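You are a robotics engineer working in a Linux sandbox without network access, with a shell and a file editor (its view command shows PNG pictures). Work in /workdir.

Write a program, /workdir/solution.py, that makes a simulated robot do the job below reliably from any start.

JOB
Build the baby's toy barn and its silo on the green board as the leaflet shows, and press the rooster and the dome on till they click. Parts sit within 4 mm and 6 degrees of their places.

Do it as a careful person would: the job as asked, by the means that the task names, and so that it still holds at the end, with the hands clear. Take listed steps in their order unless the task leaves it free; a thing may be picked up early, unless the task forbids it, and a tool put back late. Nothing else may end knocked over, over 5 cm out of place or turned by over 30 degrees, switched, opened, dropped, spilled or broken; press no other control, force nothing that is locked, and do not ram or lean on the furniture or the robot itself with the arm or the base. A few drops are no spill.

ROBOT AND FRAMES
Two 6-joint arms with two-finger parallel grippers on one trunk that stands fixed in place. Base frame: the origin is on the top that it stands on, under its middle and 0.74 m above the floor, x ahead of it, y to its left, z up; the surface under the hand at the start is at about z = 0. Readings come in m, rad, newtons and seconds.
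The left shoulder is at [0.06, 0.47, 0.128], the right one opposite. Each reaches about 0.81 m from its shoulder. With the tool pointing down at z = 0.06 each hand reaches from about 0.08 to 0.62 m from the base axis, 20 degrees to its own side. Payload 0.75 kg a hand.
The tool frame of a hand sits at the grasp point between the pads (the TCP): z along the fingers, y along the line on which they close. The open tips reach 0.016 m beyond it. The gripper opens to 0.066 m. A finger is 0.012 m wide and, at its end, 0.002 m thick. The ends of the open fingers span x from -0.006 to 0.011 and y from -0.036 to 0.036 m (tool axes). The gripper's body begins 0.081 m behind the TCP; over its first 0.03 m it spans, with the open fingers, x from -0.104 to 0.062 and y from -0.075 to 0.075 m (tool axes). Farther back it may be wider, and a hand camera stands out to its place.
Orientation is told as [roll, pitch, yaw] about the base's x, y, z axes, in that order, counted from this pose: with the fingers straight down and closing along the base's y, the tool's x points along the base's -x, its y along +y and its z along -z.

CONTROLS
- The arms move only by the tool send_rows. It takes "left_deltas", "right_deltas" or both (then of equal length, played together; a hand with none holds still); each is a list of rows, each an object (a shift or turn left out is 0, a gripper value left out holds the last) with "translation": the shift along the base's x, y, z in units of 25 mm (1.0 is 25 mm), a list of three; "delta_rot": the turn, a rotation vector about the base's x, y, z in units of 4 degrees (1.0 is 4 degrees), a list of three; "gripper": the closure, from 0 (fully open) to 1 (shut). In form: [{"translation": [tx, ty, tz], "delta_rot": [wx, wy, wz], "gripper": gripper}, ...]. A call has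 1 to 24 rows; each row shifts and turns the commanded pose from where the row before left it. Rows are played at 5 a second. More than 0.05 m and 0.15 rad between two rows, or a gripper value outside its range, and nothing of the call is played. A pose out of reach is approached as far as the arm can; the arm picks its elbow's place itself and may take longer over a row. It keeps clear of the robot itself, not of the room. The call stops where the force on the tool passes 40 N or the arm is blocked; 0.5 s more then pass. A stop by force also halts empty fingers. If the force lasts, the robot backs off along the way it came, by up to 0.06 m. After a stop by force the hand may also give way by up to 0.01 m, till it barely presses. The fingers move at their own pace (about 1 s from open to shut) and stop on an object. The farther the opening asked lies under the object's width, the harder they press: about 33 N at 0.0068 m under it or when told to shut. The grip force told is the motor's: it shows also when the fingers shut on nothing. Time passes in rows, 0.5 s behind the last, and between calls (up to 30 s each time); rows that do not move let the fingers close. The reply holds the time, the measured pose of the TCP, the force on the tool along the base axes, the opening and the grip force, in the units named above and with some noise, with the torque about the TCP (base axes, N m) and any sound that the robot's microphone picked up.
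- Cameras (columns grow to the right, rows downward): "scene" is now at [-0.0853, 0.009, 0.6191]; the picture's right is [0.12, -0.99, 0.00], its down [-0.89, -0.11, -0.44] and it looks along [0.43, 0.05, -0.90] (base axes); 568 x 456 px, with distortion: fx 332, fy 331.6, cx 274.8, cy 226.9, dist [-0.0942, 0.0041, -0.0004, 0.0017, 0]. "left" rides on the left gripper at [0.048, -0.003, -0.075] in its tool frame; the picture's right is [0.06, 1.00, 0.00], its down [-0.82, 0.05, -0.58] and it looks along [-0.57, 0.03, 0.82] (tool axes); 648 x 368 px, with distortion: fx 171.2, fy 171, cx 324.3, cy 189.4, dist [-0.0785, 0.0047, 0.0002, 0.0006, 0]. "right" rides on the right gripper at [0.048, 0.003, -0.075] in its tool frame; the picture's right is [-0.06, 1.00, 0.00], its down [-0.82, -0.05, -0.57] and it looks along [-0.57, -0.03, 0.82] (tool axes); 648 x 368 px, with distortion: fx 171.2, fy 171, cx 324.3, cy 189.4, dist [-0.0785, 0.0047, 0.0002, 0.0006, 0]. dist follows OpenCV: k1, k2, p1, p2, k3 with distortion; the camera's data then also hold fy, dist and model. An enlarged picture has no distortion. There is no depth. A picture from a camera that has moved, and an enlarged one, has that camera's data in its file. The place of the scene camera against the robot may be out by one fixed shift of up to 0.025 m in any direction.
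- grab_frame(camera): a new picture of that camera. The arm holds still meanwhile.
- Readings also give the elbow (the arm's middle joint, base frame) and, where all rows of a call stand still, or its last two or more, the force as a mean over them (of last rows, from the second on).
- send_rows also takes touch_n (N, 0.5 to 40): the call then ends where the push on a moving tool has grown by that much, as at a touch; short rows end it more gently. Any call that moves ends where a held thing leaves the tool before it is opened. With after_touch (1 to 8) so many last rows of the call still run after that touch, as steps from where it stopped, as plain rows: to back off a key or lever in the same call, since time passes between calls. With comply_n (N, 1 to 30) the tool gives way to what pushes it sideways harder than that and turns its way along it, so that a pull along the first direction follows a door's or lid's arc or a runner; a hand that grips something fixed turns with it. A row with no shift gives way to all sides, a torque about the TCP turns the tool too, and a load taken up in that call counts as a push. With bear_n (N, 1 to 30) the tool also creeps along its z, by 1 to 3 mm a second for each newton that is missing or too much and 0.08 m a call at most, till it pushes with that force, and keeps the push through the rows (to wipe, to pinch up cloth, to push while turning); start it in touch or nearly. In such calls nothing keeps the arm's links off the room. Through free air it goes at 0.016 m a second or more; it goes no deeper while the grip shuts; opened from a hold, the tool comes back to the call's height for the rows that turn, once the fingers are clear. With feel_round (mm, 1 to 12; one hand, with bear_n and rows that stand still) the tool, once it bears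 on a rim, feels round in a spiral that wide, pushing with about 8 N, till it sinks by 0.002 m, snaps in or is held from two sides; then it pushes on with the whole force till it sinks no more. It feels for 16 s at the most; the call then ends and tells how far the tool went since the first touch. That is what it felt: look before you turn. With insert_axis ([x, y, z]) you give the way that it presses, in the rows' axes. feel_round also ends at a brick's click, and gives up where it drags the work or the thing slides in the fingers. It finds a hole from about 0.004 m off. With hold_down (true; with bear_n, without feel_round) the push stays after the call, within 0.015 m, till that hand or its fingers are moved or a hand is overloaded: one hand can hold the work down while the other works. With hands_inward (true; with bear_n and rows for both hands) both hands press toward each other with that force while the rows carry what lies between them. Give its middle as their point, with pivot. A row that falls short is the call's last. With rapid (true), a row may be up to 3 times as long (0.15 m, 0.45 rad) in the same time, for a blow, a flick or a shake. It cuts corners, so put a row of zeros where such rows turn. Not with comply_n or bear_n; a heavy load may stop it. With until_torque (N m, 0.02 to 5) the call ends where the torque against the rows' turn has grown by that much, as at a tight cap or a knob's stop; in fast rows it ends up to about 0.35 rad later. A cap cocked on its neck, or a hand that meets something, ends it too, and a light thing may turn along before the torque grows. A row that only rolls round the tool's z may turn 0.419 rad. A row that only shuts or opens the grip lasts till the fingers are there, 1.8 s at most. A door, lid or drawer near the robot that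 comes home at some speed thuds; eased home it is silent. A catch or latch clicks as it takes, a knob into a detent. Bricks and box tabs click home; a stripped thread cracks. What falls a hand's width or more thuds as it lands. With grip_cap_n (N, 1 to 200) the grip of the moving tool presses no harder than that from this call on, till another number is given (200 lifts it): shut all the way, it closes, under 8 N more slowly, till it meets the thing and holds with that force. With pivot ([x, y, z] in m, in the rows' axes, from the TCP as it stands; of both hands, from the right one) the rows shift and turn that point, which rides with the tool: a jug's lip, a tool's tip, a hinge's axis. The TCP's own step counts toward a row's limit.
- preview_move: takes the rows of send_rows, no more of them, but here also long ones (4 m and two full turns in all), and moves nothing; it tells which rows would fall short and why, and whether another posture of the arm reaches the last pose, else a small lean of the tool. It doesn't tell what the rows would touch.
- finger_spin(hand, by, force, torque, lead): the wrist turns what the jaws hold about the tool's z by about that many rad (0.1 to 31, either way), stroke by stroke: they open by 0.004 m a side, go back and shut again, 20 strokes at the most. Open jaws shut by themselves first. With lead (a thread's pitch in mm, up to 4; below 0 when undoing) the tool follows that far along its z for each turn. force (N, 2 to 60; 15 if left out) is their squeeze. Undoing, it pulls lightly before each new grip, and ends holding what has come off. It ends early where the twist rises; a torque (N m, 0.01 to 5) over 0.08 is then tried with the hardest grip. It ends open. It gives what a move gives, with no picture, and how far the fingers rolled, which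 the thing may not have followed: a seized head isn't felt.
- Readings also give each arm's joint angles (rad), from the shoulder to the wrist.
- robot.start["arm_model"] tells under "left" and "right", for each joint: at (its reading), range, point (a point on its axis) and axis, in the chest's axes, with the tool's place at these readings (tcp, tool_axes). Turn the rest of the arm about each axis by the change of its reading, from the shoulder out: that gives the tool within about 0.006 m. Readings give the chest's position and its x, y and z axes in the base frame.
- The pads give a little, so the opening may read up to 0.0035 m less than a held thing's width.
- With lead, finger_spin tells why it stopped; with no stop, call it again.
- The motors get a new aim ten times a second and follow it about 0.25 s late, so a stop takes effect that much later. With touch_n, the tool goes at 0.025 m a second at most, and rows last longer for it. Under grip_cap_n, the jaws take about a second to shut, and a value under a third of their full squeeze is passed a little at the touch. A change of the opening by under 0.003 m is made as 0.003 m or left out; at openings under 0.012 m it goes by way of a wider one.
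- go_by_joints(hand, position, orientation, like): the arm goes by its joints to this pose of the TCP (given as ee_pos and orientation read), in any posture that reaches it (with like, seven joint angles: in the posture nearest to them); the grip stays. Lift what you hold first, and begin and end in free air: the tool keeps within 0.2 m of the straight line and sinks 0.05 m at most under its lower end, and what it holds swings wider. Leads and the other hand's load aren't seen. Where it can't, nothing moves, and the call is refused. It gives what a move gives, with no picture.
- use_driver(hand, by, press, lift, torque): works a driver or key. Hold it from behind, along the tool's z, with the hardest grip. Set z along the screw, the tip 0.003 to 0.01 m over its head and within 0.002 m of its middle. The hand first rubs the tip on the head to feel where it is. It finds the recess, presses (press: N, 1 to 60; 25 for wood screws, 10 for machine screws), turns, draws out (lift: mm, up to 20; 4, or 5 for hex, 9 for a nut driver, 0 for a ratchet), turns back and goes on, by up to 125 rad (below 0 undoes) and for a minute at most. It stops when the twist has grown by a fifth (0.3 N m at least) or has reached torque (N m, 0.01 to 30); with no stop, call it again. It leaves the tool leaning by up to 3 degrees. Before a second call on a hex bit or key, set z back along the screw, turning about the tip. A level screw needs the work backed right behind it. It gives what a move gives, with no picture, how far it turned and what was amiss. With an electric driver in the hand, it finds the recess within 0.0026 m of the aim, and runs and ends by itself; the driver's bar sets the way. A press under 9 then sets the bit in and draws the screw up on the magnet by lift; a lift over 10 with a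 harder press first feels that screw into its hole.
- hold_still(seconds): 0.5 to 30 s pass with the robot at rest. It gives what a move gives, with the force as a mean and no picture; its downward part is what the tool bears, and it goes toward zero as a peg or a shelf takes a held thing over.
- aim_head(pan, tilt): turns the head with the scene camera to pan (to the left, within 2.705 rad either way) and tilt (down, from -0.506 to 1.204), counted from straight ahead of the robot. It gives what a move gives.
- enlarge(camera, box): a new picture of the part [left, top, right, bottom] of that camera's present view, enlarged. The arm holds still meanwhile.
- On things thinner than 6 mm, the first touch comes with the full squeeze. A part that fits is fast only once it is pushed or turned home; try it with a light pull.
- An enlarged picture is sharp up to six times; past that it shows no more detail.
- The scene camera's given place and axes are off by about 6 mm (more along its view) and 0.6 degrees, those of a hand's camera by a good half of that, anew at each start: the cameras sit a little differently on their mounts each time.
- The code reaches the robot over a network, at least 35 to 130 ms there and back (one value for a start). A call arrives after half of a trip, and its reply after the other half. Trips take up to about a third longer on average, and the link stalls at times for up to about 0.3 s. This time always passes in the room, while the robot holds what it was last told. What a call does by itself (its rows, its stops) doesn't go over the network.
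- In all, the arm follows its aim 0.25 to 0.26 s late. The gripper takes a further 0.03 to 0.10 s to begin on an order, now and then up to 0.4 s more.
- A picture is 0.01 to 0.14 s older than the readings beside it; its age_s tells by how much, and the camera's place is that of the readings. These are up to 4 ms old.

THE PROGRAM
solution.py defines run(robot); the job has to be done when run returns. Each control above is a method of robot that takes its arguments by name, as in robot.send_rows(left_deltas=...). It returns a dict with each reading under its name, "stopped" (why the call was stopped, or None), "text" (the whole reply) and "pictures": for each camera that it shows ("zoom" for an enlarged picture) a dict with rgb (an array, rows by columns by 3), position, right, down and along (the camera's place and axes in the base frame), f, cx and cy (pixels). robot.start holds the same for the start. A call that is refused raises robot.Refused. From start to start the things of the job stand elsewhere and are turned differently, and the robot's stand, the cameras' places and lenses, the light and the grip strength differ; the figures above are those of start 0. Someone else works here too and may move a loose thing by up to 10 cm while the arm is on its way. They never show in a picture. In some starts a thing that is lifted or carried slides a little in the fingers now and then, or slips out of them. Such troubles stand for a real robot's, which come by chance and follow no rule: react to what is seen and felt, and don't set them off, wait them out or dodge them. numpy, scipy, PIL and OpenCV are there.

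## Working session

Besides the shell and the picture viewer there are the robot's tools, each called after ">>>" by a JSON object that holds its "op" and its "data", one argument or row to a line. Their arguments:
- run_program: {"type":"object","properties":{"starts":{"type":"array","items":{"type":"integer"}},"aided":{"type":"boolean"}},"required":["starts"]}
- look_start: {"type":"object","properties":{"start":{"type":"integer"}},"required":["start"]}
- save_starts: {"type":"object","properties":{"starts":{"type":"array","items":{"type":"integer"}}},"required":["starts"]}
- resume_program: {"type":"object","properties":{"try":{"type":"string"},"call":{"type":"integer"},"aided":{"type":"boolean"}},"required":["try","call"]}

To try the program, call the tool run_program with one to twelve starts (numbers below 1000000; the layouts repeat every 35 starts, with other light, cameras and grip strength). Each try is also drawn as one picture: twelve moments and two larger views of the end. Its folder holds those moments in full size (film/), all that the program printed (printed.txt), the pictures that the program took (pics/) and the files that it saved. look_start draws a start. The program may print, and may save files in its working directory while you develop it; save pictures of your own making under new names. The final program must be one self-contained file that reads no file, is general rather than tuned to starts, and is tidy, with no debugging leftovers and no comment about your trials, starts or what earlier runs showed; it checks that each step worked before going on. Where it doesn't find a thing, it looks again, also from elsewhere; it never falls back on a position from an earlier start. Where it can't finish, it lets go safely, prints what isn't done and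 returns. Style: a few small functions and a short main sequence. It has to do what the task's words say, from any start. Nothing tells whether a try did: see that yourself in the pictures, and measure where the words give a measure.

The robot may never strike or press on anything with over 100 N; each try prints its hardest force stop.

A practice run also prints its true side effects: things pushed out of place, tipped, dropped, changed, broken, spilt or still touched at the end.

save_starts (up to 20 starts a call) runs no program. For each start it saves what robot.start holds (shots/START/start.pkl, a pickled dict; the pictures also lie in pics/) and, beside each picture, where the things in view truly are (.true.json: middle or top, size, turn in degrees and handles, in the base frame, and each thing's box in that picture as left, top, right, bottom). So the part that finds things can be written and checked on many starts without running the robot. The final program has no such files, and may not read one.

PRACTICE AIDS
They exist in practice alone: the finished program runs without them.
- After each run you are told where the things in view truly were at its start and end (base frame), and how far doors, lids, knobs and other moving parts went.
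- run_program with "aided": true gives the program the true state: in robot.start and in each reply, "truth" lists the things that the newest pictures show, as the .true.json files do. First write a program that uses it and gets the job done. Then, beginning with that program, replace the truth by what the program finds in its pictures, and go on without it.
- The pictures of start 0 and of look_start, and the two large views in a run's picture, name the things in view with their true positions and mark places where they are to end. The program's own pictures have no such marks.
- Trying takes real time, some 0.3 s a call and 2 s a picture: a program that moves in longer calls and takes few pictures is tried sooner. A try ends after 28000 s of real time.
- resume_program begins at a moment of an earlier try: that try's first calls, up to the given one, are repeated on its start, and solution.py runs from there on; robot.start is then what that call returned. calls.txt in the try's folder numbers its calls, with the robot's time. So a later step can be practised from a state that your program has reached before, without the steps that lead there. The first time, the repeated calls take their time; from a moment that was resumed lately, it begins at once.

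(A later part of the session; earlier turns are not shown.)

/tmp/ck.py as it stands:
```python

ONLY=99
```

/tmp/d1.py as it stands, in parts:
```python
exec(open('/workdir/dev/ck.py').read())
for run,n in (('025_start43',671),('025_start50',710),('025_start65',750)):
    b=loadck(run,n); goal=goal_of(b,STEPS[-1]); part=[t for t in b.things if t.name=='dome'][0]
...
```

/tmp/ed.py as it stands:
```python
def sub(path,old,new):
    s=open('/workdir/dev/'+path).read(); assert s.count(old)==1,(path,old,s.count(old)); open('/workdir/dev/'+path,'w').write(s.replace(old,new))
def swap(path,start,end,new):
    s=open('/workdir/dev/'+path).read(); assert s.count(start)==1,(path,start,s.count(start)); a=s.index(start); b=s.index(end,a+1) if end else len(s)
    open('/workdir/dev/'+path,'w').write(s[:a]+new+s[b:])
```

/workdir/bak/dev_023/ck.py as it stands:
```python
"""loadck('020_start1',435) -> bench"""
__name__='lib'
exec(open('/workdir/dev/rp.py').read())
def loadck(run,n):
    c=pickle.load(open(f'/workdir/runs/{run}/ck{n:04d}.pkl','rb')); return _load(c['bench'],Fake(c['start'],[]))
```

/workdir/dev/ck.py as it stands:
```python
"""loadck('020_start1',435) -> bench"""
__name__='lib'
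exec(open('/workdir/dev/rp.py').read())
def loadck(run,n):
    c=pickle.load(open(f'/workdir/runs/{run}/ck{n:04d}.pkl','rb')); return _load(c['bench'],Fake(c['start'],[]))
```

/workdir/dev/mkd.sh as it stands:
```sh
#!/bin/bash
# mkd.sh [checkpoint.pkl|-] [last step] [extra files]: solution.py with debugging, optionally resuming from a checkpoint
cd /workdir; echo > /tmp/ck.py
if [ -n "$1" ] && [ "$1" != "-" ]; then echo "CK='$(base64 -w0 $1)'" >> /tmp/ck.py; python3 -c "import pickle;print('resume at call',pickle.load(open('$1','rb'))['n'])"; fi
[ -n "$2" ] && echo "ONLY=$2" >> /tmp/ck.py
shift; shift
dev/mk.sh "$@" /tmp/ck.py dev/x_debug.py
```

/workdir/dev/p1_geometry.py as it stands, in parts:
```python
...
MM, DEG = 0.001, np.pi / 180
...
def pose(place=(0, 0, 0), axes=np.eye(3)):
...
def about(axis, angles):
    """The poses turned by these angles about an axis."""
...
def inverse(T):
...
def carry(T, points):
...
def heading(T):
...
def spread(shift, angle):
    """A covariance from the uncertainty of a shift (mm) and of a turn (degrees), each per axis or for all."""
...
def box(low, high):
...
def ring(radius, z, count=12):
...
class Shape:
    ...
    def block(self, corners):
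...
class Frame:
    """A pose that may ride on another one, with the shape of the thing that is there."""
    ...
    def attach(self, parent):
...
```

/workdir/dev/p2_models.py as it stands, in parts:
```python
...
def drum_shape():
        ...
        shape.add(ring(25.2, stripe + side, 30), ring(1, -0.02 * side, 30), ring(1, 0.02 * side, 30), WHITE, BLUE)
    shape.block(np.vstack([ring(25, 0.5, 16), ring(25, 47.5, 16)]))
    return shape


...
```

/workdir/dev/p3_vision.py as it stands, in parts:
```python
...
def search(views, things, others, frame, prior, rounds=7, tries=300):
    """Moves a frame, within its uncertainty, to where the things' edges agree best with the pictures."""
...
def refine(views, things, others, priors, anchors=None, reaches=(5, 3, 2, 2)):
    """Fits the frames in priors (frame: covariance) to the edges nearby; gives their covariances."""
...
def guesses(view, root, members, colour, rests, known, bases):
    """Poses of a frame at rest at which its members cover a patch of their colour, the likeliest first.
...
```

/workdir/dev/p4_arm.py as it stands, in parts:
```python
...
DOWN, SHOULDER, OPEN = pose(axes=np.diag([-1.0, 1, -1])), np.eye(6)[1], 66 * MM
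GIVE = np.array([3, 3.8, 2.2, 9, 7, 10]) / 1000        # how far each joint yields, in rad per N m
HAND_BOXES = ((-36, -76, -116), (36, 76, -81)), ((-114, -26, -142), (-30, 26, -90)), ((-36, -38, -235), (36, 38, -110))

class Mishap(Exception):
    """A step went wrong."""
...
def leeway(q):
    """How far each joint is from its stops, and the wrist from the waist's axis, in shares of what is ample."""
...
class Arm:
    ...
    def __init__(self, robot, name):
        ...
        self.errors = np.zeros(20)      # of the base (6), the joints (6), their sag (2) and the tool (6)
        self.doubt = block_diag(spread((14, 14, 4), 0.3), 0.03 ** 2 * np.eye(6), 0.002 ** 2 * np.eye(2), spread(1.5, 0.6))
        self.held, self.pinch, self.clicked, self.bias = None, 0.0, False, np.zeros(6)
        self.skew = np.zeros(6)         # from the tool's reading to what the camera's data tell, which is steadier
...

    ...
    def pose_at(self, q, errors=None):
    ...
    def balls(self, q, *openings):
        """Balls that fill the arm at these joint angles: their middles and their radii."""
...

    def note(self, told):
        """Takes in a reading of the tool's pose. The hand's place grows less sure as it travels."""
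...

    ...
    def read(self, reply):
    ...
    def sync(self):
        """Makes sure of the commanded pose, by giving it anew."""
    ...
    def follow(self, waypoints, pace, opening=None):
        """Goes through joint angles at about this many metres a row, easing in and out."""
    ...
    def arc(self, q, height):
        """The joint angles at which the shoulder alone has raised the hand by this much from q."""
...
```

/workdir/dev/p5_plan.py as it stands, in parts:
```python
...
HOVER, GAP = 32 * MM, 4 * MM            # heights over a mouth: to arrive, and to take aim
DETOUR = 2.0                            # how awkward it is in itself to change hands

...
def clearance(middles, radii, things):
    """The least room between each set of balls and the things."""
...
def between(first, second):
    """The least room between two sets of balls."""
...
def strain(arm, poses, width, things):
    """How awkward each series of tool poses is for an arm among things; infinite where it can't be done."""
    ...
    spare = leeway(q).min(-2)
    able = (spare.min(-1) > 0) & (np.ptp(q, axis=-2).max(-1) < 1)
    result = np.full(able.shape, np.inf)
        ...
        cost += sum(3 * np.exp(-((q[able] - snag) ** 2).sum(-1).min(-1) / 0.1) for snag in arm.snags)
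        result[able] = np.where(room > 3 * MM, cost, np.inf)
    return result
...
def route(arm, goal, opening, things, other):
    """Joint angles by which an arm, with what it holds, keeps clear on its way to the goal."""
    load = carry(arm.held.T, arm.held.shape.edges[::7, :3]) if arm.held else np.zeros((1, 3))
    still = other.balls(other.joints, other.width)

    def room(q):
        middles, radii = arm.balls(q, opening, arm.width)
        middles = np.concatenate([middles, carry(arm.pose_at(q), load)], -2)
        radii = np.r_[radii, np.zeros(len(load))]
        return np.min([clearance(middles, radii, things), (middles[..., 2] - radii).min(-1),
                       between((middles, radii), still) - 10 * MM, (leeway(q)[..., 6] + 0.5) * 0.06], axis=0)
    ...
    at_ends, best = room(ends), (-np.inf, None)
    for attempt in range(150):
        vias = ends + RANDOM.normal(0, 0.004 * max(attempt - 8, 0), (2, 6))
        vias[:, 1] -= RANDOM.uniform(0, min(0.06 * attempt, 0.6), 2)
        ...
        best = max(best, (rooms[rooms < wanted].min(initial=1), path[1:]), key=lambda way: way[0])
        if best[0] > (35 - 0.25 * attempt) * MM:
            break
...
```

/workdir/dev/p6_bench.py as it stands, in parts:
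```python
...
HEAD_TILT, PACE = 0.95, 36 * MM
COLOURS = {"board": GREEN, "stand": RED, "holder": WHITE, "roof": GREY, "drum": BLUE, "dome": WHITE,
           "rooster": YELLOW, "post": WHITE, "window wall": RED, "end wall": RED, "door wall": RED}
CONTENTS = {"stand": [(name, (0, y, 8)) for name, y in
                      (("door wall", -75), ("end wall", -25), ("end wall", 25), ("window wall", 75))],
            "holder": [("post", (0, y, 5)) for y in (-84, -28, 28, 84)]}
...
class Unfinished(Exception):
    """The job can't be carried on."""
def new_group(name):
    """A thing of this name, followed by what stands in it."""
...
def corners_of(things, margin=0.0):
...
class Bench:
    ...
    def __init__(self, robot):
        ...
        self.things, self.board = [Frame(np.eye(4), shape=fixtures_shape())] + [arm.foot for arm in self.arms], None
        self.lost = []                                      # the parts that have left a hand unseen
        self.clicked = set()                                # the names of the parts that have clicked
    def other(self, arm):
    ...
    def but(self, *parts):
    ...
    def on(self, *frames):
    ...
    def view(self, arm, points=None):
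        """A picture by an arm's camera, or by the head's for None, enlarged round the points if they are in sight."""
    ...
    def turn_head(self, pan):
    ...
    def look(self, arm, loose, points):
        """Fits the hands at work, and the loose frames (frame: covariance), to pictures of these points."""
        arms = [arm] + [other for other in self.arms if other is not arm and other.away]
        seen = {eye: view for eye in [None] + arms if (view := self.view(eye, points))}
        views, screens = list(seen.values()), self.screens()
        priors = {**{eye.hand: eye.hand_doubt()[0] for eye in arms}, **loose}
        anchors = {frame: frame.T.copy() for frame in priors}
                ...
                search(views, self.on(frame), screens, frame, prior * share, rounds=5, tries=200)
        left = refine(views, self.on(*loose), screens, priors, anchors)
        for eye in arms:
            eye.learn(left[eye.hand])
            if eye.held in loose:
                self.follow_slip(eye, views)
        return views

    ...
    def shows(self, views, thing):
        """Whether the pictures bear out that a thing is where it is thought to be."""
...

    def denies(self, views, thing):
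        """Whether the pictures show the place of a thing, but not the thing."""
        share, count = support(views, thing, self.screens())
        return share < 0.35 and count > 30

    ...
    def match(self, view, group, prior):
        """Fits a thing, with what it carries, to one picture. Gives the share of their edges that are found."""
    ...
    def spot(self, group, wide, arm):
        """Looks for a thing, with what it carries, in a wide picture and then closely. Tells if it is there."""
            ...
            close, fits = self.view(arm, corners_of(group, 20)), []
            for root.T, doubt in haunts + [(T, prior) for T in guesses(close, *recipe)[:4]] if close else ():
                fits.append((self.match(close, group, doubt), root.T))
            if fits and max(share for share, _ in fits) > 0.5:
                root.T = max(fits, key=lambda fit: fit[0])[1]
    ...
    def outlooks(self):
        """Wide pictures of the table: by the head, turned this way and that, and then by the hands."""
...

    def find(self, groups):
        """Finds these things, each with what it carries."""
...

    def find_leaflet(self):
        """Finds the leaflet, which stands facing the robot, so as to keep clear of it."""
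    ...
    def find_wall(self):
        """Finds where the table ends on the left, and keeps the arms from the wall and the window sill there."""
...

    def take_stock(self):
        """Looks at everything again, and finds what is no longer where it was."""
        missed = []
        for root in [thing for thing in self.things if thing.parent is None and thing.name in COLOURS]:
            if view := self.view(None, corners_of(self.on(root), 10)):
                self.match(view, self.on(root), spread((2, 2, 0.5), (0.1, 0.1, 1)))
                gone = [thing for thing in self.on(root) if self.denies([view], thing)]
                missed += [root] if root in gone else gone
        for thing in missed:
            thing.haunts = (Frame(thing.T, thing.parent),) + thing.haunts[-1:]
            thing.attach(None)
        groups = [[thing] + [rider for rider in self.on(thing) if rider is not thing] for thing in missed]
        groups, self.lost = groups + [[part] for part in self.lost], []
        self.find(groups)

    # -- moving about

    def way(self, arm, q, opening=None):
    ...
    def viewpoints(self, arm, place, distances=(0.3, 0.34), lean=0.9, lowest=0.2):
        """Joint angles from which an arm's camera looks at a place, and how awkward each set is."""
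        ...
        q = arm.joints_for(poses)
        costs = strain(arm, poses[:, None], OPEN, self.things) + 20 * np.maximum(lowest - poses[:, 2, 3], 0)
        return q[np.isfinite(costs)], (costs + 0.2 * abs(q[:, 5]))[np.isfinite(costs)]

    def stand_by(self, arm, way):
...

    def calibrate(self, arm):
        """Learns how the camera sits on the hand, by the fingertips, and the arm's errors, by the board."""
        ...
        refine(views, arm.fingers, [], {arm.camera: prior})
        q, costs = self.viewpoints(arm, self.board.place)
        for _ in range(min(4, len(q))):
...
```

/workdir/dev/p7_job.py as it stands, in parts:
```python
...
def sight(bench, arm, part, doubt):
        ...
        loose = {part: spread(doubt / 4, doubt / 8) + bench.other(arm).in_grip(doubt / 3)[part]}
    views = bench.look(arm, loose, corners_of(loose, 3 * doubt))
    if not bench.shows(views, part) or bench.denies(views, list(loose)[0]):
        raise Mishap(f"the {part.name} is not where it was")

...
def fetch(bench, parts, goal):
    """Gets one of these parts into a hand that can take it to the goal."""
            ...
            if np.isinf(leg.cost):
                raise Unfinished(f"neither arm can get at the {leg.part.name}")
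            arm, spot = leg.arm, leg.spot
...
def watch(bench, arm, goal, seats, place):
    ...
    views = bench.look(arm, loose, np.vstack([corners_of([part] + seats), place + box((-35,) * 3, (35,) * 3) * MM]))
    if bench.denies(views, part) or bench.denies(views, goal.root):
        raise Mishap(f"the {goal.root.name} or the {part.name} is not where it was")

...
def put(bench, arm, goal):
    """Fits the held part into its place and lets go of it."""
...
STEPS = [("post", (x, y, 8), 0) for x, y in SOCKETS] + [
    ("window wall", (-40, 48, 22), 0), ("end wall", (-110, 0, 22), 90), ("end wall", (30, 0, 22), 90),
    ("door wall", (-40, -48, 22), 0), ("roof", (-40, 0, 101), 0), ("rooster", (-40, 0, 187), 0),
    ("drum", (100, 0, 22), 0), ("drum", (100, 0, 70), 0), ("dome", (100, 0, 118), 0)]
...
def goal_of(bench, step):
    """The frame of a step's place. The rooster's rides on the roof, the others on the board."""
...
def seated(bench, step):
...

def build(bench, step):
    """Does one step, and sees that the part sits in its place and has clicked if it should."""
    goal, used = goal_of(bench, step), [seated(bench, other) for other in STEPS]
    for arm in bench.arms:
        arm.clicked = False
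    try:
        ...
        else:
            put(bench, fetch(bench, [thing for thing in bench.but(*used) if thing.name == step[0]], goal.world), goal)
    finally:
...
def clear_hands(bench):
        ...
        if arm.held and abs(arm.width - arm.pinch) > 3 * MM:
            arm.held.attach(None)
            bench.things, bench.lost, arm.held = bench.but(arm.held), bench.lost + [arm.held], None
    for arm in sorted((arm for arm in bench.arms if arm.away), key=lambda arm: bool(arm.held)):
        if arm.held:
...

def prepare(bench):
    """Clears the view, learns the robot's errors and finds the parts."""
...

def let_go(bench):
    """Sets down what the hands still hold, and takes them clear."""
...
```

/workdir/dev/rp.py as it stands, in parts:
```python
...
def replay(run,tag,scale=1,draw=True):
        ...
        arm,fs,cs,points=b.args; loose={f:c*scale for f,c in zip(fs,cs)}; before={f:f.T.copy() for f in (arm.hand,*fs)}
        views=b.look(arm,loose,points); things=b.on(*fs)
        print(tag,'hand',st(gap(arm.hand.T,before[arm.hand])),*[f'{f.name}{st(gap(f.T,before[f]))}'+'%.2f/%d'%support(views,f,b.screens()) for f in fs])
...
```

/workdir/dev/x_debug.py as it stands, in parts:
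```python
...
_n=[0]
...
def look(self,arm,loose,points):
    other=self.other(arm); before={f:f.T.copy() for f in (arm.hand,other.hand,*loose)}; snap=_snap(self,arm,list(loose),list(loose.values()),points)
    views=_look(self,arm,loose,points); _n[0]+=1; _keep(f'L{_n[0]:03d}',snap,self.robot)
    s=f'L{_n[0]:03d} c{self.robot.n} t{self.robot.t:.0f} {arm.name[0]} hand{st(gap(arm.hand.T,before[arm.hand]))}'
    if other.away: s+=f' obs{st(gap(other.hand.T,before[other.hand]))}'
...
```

```bash
cd /workdir; mkdir -p bak/dev_025; cp dev/p*.py dev/x_debug.py bak/dev_025/; cat > /tmp/e1.py <<'E'
exec(open('/tmp/ed.py').read())
# models
sub('p2_models.py',"shape.block(np.vstack([ring(25, 0.5, 16), ring(25, 47.5, 16)]))","shape.block(np.vstack([ring(25, 0.5, 16), ring(25, 43, 16), ring(22, 47.5, 16)]))")
# arm
sub('p4_arm.py',"""        self.doubt = block_diag(spread((14, 14, 4), 0.3), 0.03 ** 2 * np.eye(6), 0.002 ** 2 * np.eye(2), spread(1.5, 0.6))
""","""        self.doubt = FIRST_DOUBT.copy()
""")
sub('p4_arm.py',"""HAND_BOXES = """,'''FIRST_DOUBT = block_diag(spread((14, 14, 4), 0.3), 0.03 ** 2 * np.eye(6), 0.002 ** 2 * np.eye(2), spread(1.5, 0.6))
HAND_BOXES = ''')
sub('p4_arm.py','''    def note(self, told):''','''    def load(self, q):
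        """Points on the held part at these joint angles; the tool's middle if there is none."""
        points = carry(self.held.T, self.held.shape.edges[::7, :3]) if self.held else np.zeros((1, 3))
        return carry(self.pose_at(q), points)

    def note(self, told):''')
# plan
sub('p5_plan.py',"DETOUR = 2.0                            # how awkward it is in itself to change hands","DETOUR, TIGHT = 2.0, 15.0               # how awkward it is to change hands, and to go without a margin")
sub('p5_plan.py',"able = (spare.min(-1) > 0) &","able = (spare.min(-1) > -0.06) &")
sub('p5_plan.py',"        result[able] = np.where(room > 3 * MM, cost, np.inf)","""        cost += TIGHT * ((room < 3 * MM) | (spare[able].min(-1) < 0))
        result[able] = np.where(room > 0, cost, np.inf)""")
sub('p5_plan.py',"""    load = carry(arm.held.T, arm.held.shape.edges[::7, :3]) if arm.held else np.zeros((1, 3))
""","")
sub('p5_plan.py',"""        middles, radii = arm.balls(q, opening, arm.width)
        middles = np.concatenate([middles, carry(arm.pose_at(q), load)], -2)
        radii = np.r_[radii, np.zeros(len(load))]
""","""        (middles, radii), load = arm.balls(q, opening, arm.width), arm.load(q)
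        middles, radii = np.concatenate([middles, load], -2), np.r_[radii, np.zeros(load.shape[-2])]
""")
# bench
sub('p6_bench.py',"self.lost = []                                      # the parts that have left a hand unseen","self.lost = []                                      # the things to be found, each with what it carries")
sub('p6_bench.py','''        """Fits the hands at work, and the loose frames (frame: covariance), to pictures of these points."""
''','''        """Fits the hands at work, and the loose frames (frame: covariance), to pictures of these points.

        The first loose frame is the landmark, unless it is in the hand. If it is gone, nothing is learnt.
        """
''')
sub('p6_bench.py','''        left = refine(views, self.on(*loose), screens, priors, anchors)
''','''        left = refine(views, self.on(*loose), screens, priors, anchors)
        if free and (self.denies(views, free[0]) or None in seen and self.denies([seen[None]], free[0], 60)):
            for frame in priors:
                frame.T = anchors[frame]
            raise Mishap(f"the {free[0].name} is not where it was")
''')
sub('p6_bench.py','''    def denies(self, views, thing):''','''    def denies(self, views, thing, least=30):''')
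sub('p6_bench.py',"return share < 0.35 and count > 30","return share < 0.35 and count > least")
sub('p6_bench.py','''            for root.T, doubt in haunts + [(T, prior) for T in guesses(close, *recipe)[:4]] if close else ():
                fits.append((self.match(close, group, doubt), root.T))
''','''            for rest, doubt in haunts + [(T, prior) for T in guesses(close, *recipe)[:5]] if close else ():
                root.T = rest
                share = self.match(close, group, doubt)
                fits.append((share - 0.03 * (root.T - rest)[2, 3] ** 2 / doubt[2, 2], root.T))
''')
swap('p6_bench.py','    def find(self, groups):','    def find_leaflet','''    def find(self):
        """Finds the things that are lost, each with what it carries."""
        for wide, arm in self.outlooks() if self.lost else ():
            self.lost = [group for group in self.lost if not self.spot(group, wide, arm)]
            if not self.lost:
                break
        self.turn_head(0)
        if self.lost:
            raise Mishap("not found: " + ", ".join(group[0].name for group in self.lost))

    def forget(self, thing):
        """Counts a thing as lost, with what it carries."""
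        group = [thing] + [rider for rider in self.on(thing) if rider is not thing]
        if not any(thing.parent is arm.hand for arm in self.arms):
            thing.haunts = (Frame(thing.T, thing.parent),) + thing.haunts[-1:]
        thing.attach(None)
        self.things, self.lost = self.but(*group), self.lost + [group]

    def find_board(self):
        """Finds the board, and by it how the head camera stands over the table."""
        self.lost = [new_group("board")]
        board = self.lost[0][0]
        self.find()
        flat = pose(board.place * [1, 1, 0]) @ about(Z, heading(board.world))
        self.level, board.T, self.board = flat @ inverse(board.T), flat, board

''')
swap('p6_bench.py','    def take_stock(self):','    # -- moving about','''    def take_stock(self):
        """Looks at everything again, and finds what is no longer where it was."""
        for root in [thing for thing in self.things if thing.parent is None and thing.name in COLOURS]:
            group = self.on(root)
            if (root.name not in CONTENTS or len(group) > 1) and (view := self.view(None, corners_of(group, 10))):
                before = root.T
                self.match(view, group, spread((2, 2, 0.5), (0.1, 0.1, 1)))
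                gone = [thing for thing in group if self.denies([view], thing)]
                root.T = before if root in gone else root.T
                for thing in [root] if root in gone else gone[::-1]:
                    self.forget(thing)
        self.find()

''')
sub('p6_bench.py','''        costs = strain(arm, poses[:, None], OPEN, self.things) + 20 * np.maximum(lowest - poses[:, 2, 3], 0)
        return q[np.isfinite(costs)], (costs + 0.2 * abs(q[:, 5]))[np.isfinite(costs)]
''','''        costs = strain(arm, poses[:, None], OPEN, self.but(arm.held)) + 20 * np.maximum(lowest - poses[:, 2, 3], 0)
        if arm.held:
            costs += TIGHT * (clearance(arm.load(q), 0, self.but(arm.held)) < 40 * MM)
        return q[costs < TIGHT], (costs + 0.2 * abs(q[:, 5]))[costs < TIGHT]
''')
swap('p6_bench.py','    def calibrate(self, arm):','        q, costs = self.viewpoints(arm, self.board.place)','''    def find_fingers(self, arm):
        """Learns how the camera sits on the hand, by the open fingertips."""
        views, prior = [self.view(arm, carry(arm.hand.T, box((-8, -42, -14), (16, 42, 20)) * MM))], spread(4, 0.01)
        search(views, arm.fingers, [], arm.camera, prior)
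        refine(views, arm.fingers, [], {arm.camera: prior})

    def calibrate(self, arm):
        """Learns an arm's errors afresh, by looking at the board from several sides."""
        arm.doubt = FIRST_DOUBT.copy()
''')
# job
sub('p7_job.py','''    views = bench.look(arm, loose, corners_of(loose, 3 * doubt))
    if not bench.shows(views, part) or bench.denies(views, list(loose)[0]):
''','''    if not bench.shows(bench.look(arm, loose, corners_of(loose, 3 * doubt)), part):
''')
sub('p7_job.py','''    if bench.denies(views, part) or bench.denies(views, goal.root):
        raise Mishap(f"the {goal.root.name} or the {part.name} is not where it was")''','''    if bench.denies(views, part):
        raise Mishap(f"the {part.name} is not where it was in the fingers")''')
sub('p7_job.py','''                raise Unfinished(f"neither arm can get at the {leg.part.name}")''','''                bench.forget(leg.part)
                raise Mishap(f"neither arm can get at the {leg.part.name}")''')
sub('p7_job.py','''            arm.held.attach(None)
            bench.things, bench.lost, arm.held = bench.but(arm.held), bench.lost + [arm.held], None
''','''            bench.forget(arm.held)
            arm.held = None
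''')
swap('p7_job.py','def build(bench, step):','    for arm in bench.arms:\n        arm.clicked = False','''def spares(bench, step):
    """The parts that could fill a step's place; only the one that is stuck there, if there is one."""
    used, place = [seated(bench, other) for other in STEPS], goal_of(bench, step).place
    parts = [thing for thing in bench.but(*used) if thing.name == step[0]]
    return [part for part in parts if np.linalg.norm((part.place - place)[:2]) < 20 * MM] or parts


def build(bench, step):
    """Does one step, and sees that the part sits in its place and has clicked if it should."""
    goal = goal_of(bench, step)
''')
sub('p7_job.py',"put(bench, fetch(bench, [thing for thing in bench.but(*used) if thing.name == step[0]], goal.world), goal)","put(bench, fetch(bench, spares(bench, step), goal.world), goal)")
swap('p7_job.py','def prepare(bench):','def let_go','''def insist(bench, action, *arguments):
    """Carries out an action. After a mishap it takes stock and tries again, at times with the arms learnt afresh."""
    for attempt in range(9):
        try:
            if attempt:
                recover(bench)
            for arm in bench.arms if attempt % 3 == 2 and bench.board else ():
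                bench.calibrate(arm)
            return action(*arguments)
        except Mishap as mishap:
            print("Mishap:", mishap)
            for arm in bench.arms:
                arm.snags += [arm.joints] * arm.away
    raise Unfinished("too many mishaps")


def prepare(bench):
    """Clears the view, learns the robot's errors and finds the parts."""
    for arm in bench.arms:
        arm.sync()
        arm.follow([arm.arc(arm.joints, 0.1), arm.home], PACE, OPEN)
        bench.find_fingers(arm)
    bench.find_wall()
    bench.find_board()
    bench.find_leaflet()
    for arm in bench.arms:
        insist(bench, bench.calibrate, arm)
    bench.lost = [new_group(name) for name in ("stand", "holder", "roof", "drum", "drum", "dome", "rooster")]
    insist(bench, bench.find)


def advance(bench):
    """Does the first of the leaflet's steps that isn't done."""
    for step in undone(bench)[:1]:
        build(bench, step)


def assemble(bench):
    """Does the steps in their order, till a last look with the hands clear finds them all done."""
    for _ in range(2 * len(STEPS)):
        insist(bench, advance, bench)
        if not undone(bench):
            insist(bench, recover, bench)
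        if not undone(bench):
            return
    raise Unfinished("the parts don't stay in their places")


''')
E
python3 /tmp/e1.py && cat > /tmp/d2.py <<'E'
exec(open('/workdir/dev/ck.py').read())
np.set_printoptions(precision=1)
for run in ('025_start43','025_start50','025_start65','025_start46'): replay(run,'S015')
E
python3 /tmp/d2.py; python3 /tmp/d1.py 2>&1 | grep -v lean; grep -n -B4 -A3 "no clear way" runs/025_start69/log.txt | cut -c1-220
```

```text
S015 dome True [  26.3 -268.6    0.7]
S015 dome True [151.9 -62.7   4.2]
S015 dome True [ 139.6 -364.9    2.3]
S015 dome True [ 487.6 -297.2    0.6]
025_start43 dome [  25.62 -266.64   20.35] goal [ 240.69 -195.94  118.34]
  drum [99.44  0.18 69.89 -0.24 -0.12 59.93]
  drum [99.63 -0.02 21.95 -0.01 -0.04 79.68]
  left pick [inf inf inf inf inf inf inf inf inf inf inf]
  left place [inf inf inf inf inf inf inf inf inf inf inf]
  right pick [inf inf inf inf inf inf inf inf inf inf inf]
  right place [3.15 2.84 2.56 2.28 2.05 1.9  2.12 2.19 2.48 2.72 3.01]
025_start50 dome [150.78 -62.34  22.63] goal [164.85 189.36 117.76]
  drum [ 99.71   0.64  70.23   0.03  -0.45 -19.59]
  drum [ 99.74   0.48  21.95   0.35  -0.29 -60.12]
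  left pick [inf inf inf inf inf inf inf inf inf inf inf]
  left place [4.98 3.29 2.97 2.52 2.32 2.19 2.27 2.5  2.76 3.5  4.92]
  right pick [inf inf inf inf inf inf inf inf inf inf inf]
  right place [  inf  3.19 11.68   inf   inf   inf   inf   inf 22.74  3.2    inf]
025_start65 dome [ 139.48 -364.7     2.38] goal [377.67 108.1  117.44]
  drum [100.13   0.03  22.04   0.12   0.1  -59.81]
  drum [ 99.66   0.18  70.43   0.06   0.21 160.02]
  left pick [inf inf inf inf inf inf inf inf inf inf inf]
  left place [3.44 3.21 2.86 2.53 2.26 2.12 2.32 2.53 2.76 3.05 3.29]
  right pick [  inf 20.68 18.42  2.58   inf  3.2   0.77  0.63  0.9  19.27   inf]
  right place [inf inf inf inf inf inf inf inf inf inf inf]
403-   push 15 [ 0.3 -0.3 -1.6  0.  -0.1 -0.1] F [ 0.6 -0.5 16.3]
404-L167 c815 t1099 r hand[0.3 0.1 -0.1 -0.  0. -0.1] obs[-0.1 0.9 0.8 -0.2 0. -0.1] board[-0.1 0.1 0. -0. -0. -0.1]1.00/11,1.00/40,0.67/30 dome[-0.6 -0.2 0.6 -0.1 0. -0. ]0.00/0,0.99/75,1.00/63
405-PLACED dome [ 0.6 -0.3  0.6  0.1 -0.1 -0. ]
406-==== RECOVER call 815 t1099
407:Mishap: the left arm has no clear way
408-==== RECOVER call 817 t1110
409:Mishap: the left arm has no clear way
410-==== RECOVER call 818 t1114
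411-Done: the barn and its silo stand, and the rooster and the dome have clicked.
```

```bash
cd /workdir; cat > /tmp/d3.py <<'E'
exec(open('/workdir/dev/ck.py').read())
for n in (815,817,818):
    b=loadck('025_start69',n)
    for a in b.arms:
        print(n,a.name,a.joints,a.hand.place*1000,'clear',[(t.name,round(float(clearance(*a.balls(a.joints,a.width),[t]))*1000)) for t in b.things if clearance(*a.balls(a.joints,a.width),[t])<0.03], 'other',between(a.balls(a.joints,a.width),b.other(a).balls(b.other(a).joints,0.066)),leeway(a.joints))
    a=b.arms[0]; t=time.time(); print([b.way(a,a.home) is not None for _ in range(5)],time.time()-t)
    print('home clear',[(t.name,round(float(clearance(*a.balls(a.home,a.width),[t]))*1000)) for t in b.things if clearance(*a.balls(a.home,a.width),[t])<0.05])
print([t.place for t in b.things if not t.name])
E
python3 /tmp/d3.py
```

```text
815 left [-1.85 -0.13  1.5   0.56  1.58 -1.23] [ 72.53 104.41 329.48] clear [('', 15)] other 0.060635512914043815 [0.58 6.33 2.5  4.72 1.06 6.85 3.93]
815 right [ 1.36  0.35  1.22 -0.08  1.36  0.26] [185.1   14.73 189.85] clear [('roof', 24)] other 0.060639986849053154 [ 3.04  3.93  1.88  5.68  1.49 10.73  6.33]
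[True, True, False, False, False] 10.899922847747803
home clear [('', 36)]
817 left [-1.86 -0.14  1.51  0.56  1.58 -1.22] [ 71.69 106.51 330.68] clear [('', 18)] other 0.4738249106703362 [0.56 6.38 2.52 4.72 1.06 6.88 3.88]
817 right [ 0.   -0.59  1.75 -0.    1.8   0.  ] [ 260.57 -465.4   332.34] clear [] other 0.47377971851489425 [ 9.83  5.66  2.78  5.84  0.63 11.76  1.3 ]
[False, False, False, True, True] 11.243318319320679
home clear [('', 36)]
818 left [-1.86 -0.14  1.51  0.56  1.58 -1.22] [ 71.59 107.02 331.59] clear [('', 18)] other 0.4743560246636453 [0.56 6.39 2.52 4.72 1.06 6.87 3.87]
818 right [ 0.   -0.59  1.75 -0.    1.8   0.  ] [ 259.56 -465.59  331.74] clear [] other 0.47431082091414317 [ 9.83  5.65  2.78  5.84  0.62 11.75  1.29]
[True, True, True, True, True] 7.522557735443115
home clear [('', 36)]
[array([0., 0., 0.]), array([0.06, 0.47, 0.13]), array([ 0.07, -0.47,  0.13]), array([0.  , 0.59, 0.  ])]
```

```bash
cd /workdir; cat > /tmp/e2.py <<'E'
exec(open('/tmp/ed.py').read())
sub('p5_plan.py',"for attempt in range(150):","for attempt in range(400):")
sub('p5_plan.py',"0.004 * max(attempt - 8, 0)","0.004 * np.clip(attempt - 8, 0, 130)")
sub('p5_plan.py',"if best[0] > (35 - 0.25 * attempt) * MM:","if best[0] > max(35 - 0.25 * attempt, 4) * MM:")
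sub('x_debug.py',"    views=_look(self,arm,loose,points); _n[0]+=1; _keep(f'L{_n[0]:03d}',snap,self.robot)\n","""    try: views=_look(self,arm,loose,points)
    except Mishap:
        _n[0]+=1; _keep(f'L{_n[0]:03d}',snap,self.robot); print(f'L{_n[0]:03d} c{self.robot.n} denied'); raise
    _n[0]+=1; _keep(f'L{_n[0]:03d}',snap,self.robot)
""")
sub('rp.py',"        views=b.look(arm,loose,points); things=b.on(*fs)","""        d=b.denies; b.denies=lambda *a: False
        views=b.look(arm,loose,points); things=b.on(*fs)""")
E
python3 /tmp/e2.py; python3 /tmp/d3.py | grep True; python3 dev/u5.py 8 15 30 19; dev/mkd.sh - 99
```

```text
[True, True, False, False, True] 22.923508405685425
[True, True, True, True, True] 8.371019840240479
[True, True, True, True, True] 10.259417533874512
 8|pos l0.0|pos l0.0|pos l0.7|pos l0.3|win l1.0|end l0.8|end r11.6|doo l0.3|roo r0.1|roo r7.4|dru r0.7|dru r0.1|dom r2.9 7s
15|pos l2.3|pos l2.3|pos l2.0|pos l1.1|win l0.5|end l0.7|end l1.5|doo l0.0|roo r1.3|roo r6.9|dru rT2.7|dru rT2.8|dom l2.9 24s
30|pos l0.8|pos l3.6|pos l0.0|pos l0.3|win l1.0|end l10.9|end l1.9|doo l2.8|roo r0.3|roo r7.7|dru l0.7|dru rT2.1|dom rT7.3 21s
19|pos l2.2|pos l2.4|pos l0.3|pos l3.0|win l0.5|end l0.7|end l1.5|doo l0.0|roo r2.1|roo r7.0|dru l0.7|dru r0.9|dom r4.1 7s
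2044 solution.py
```

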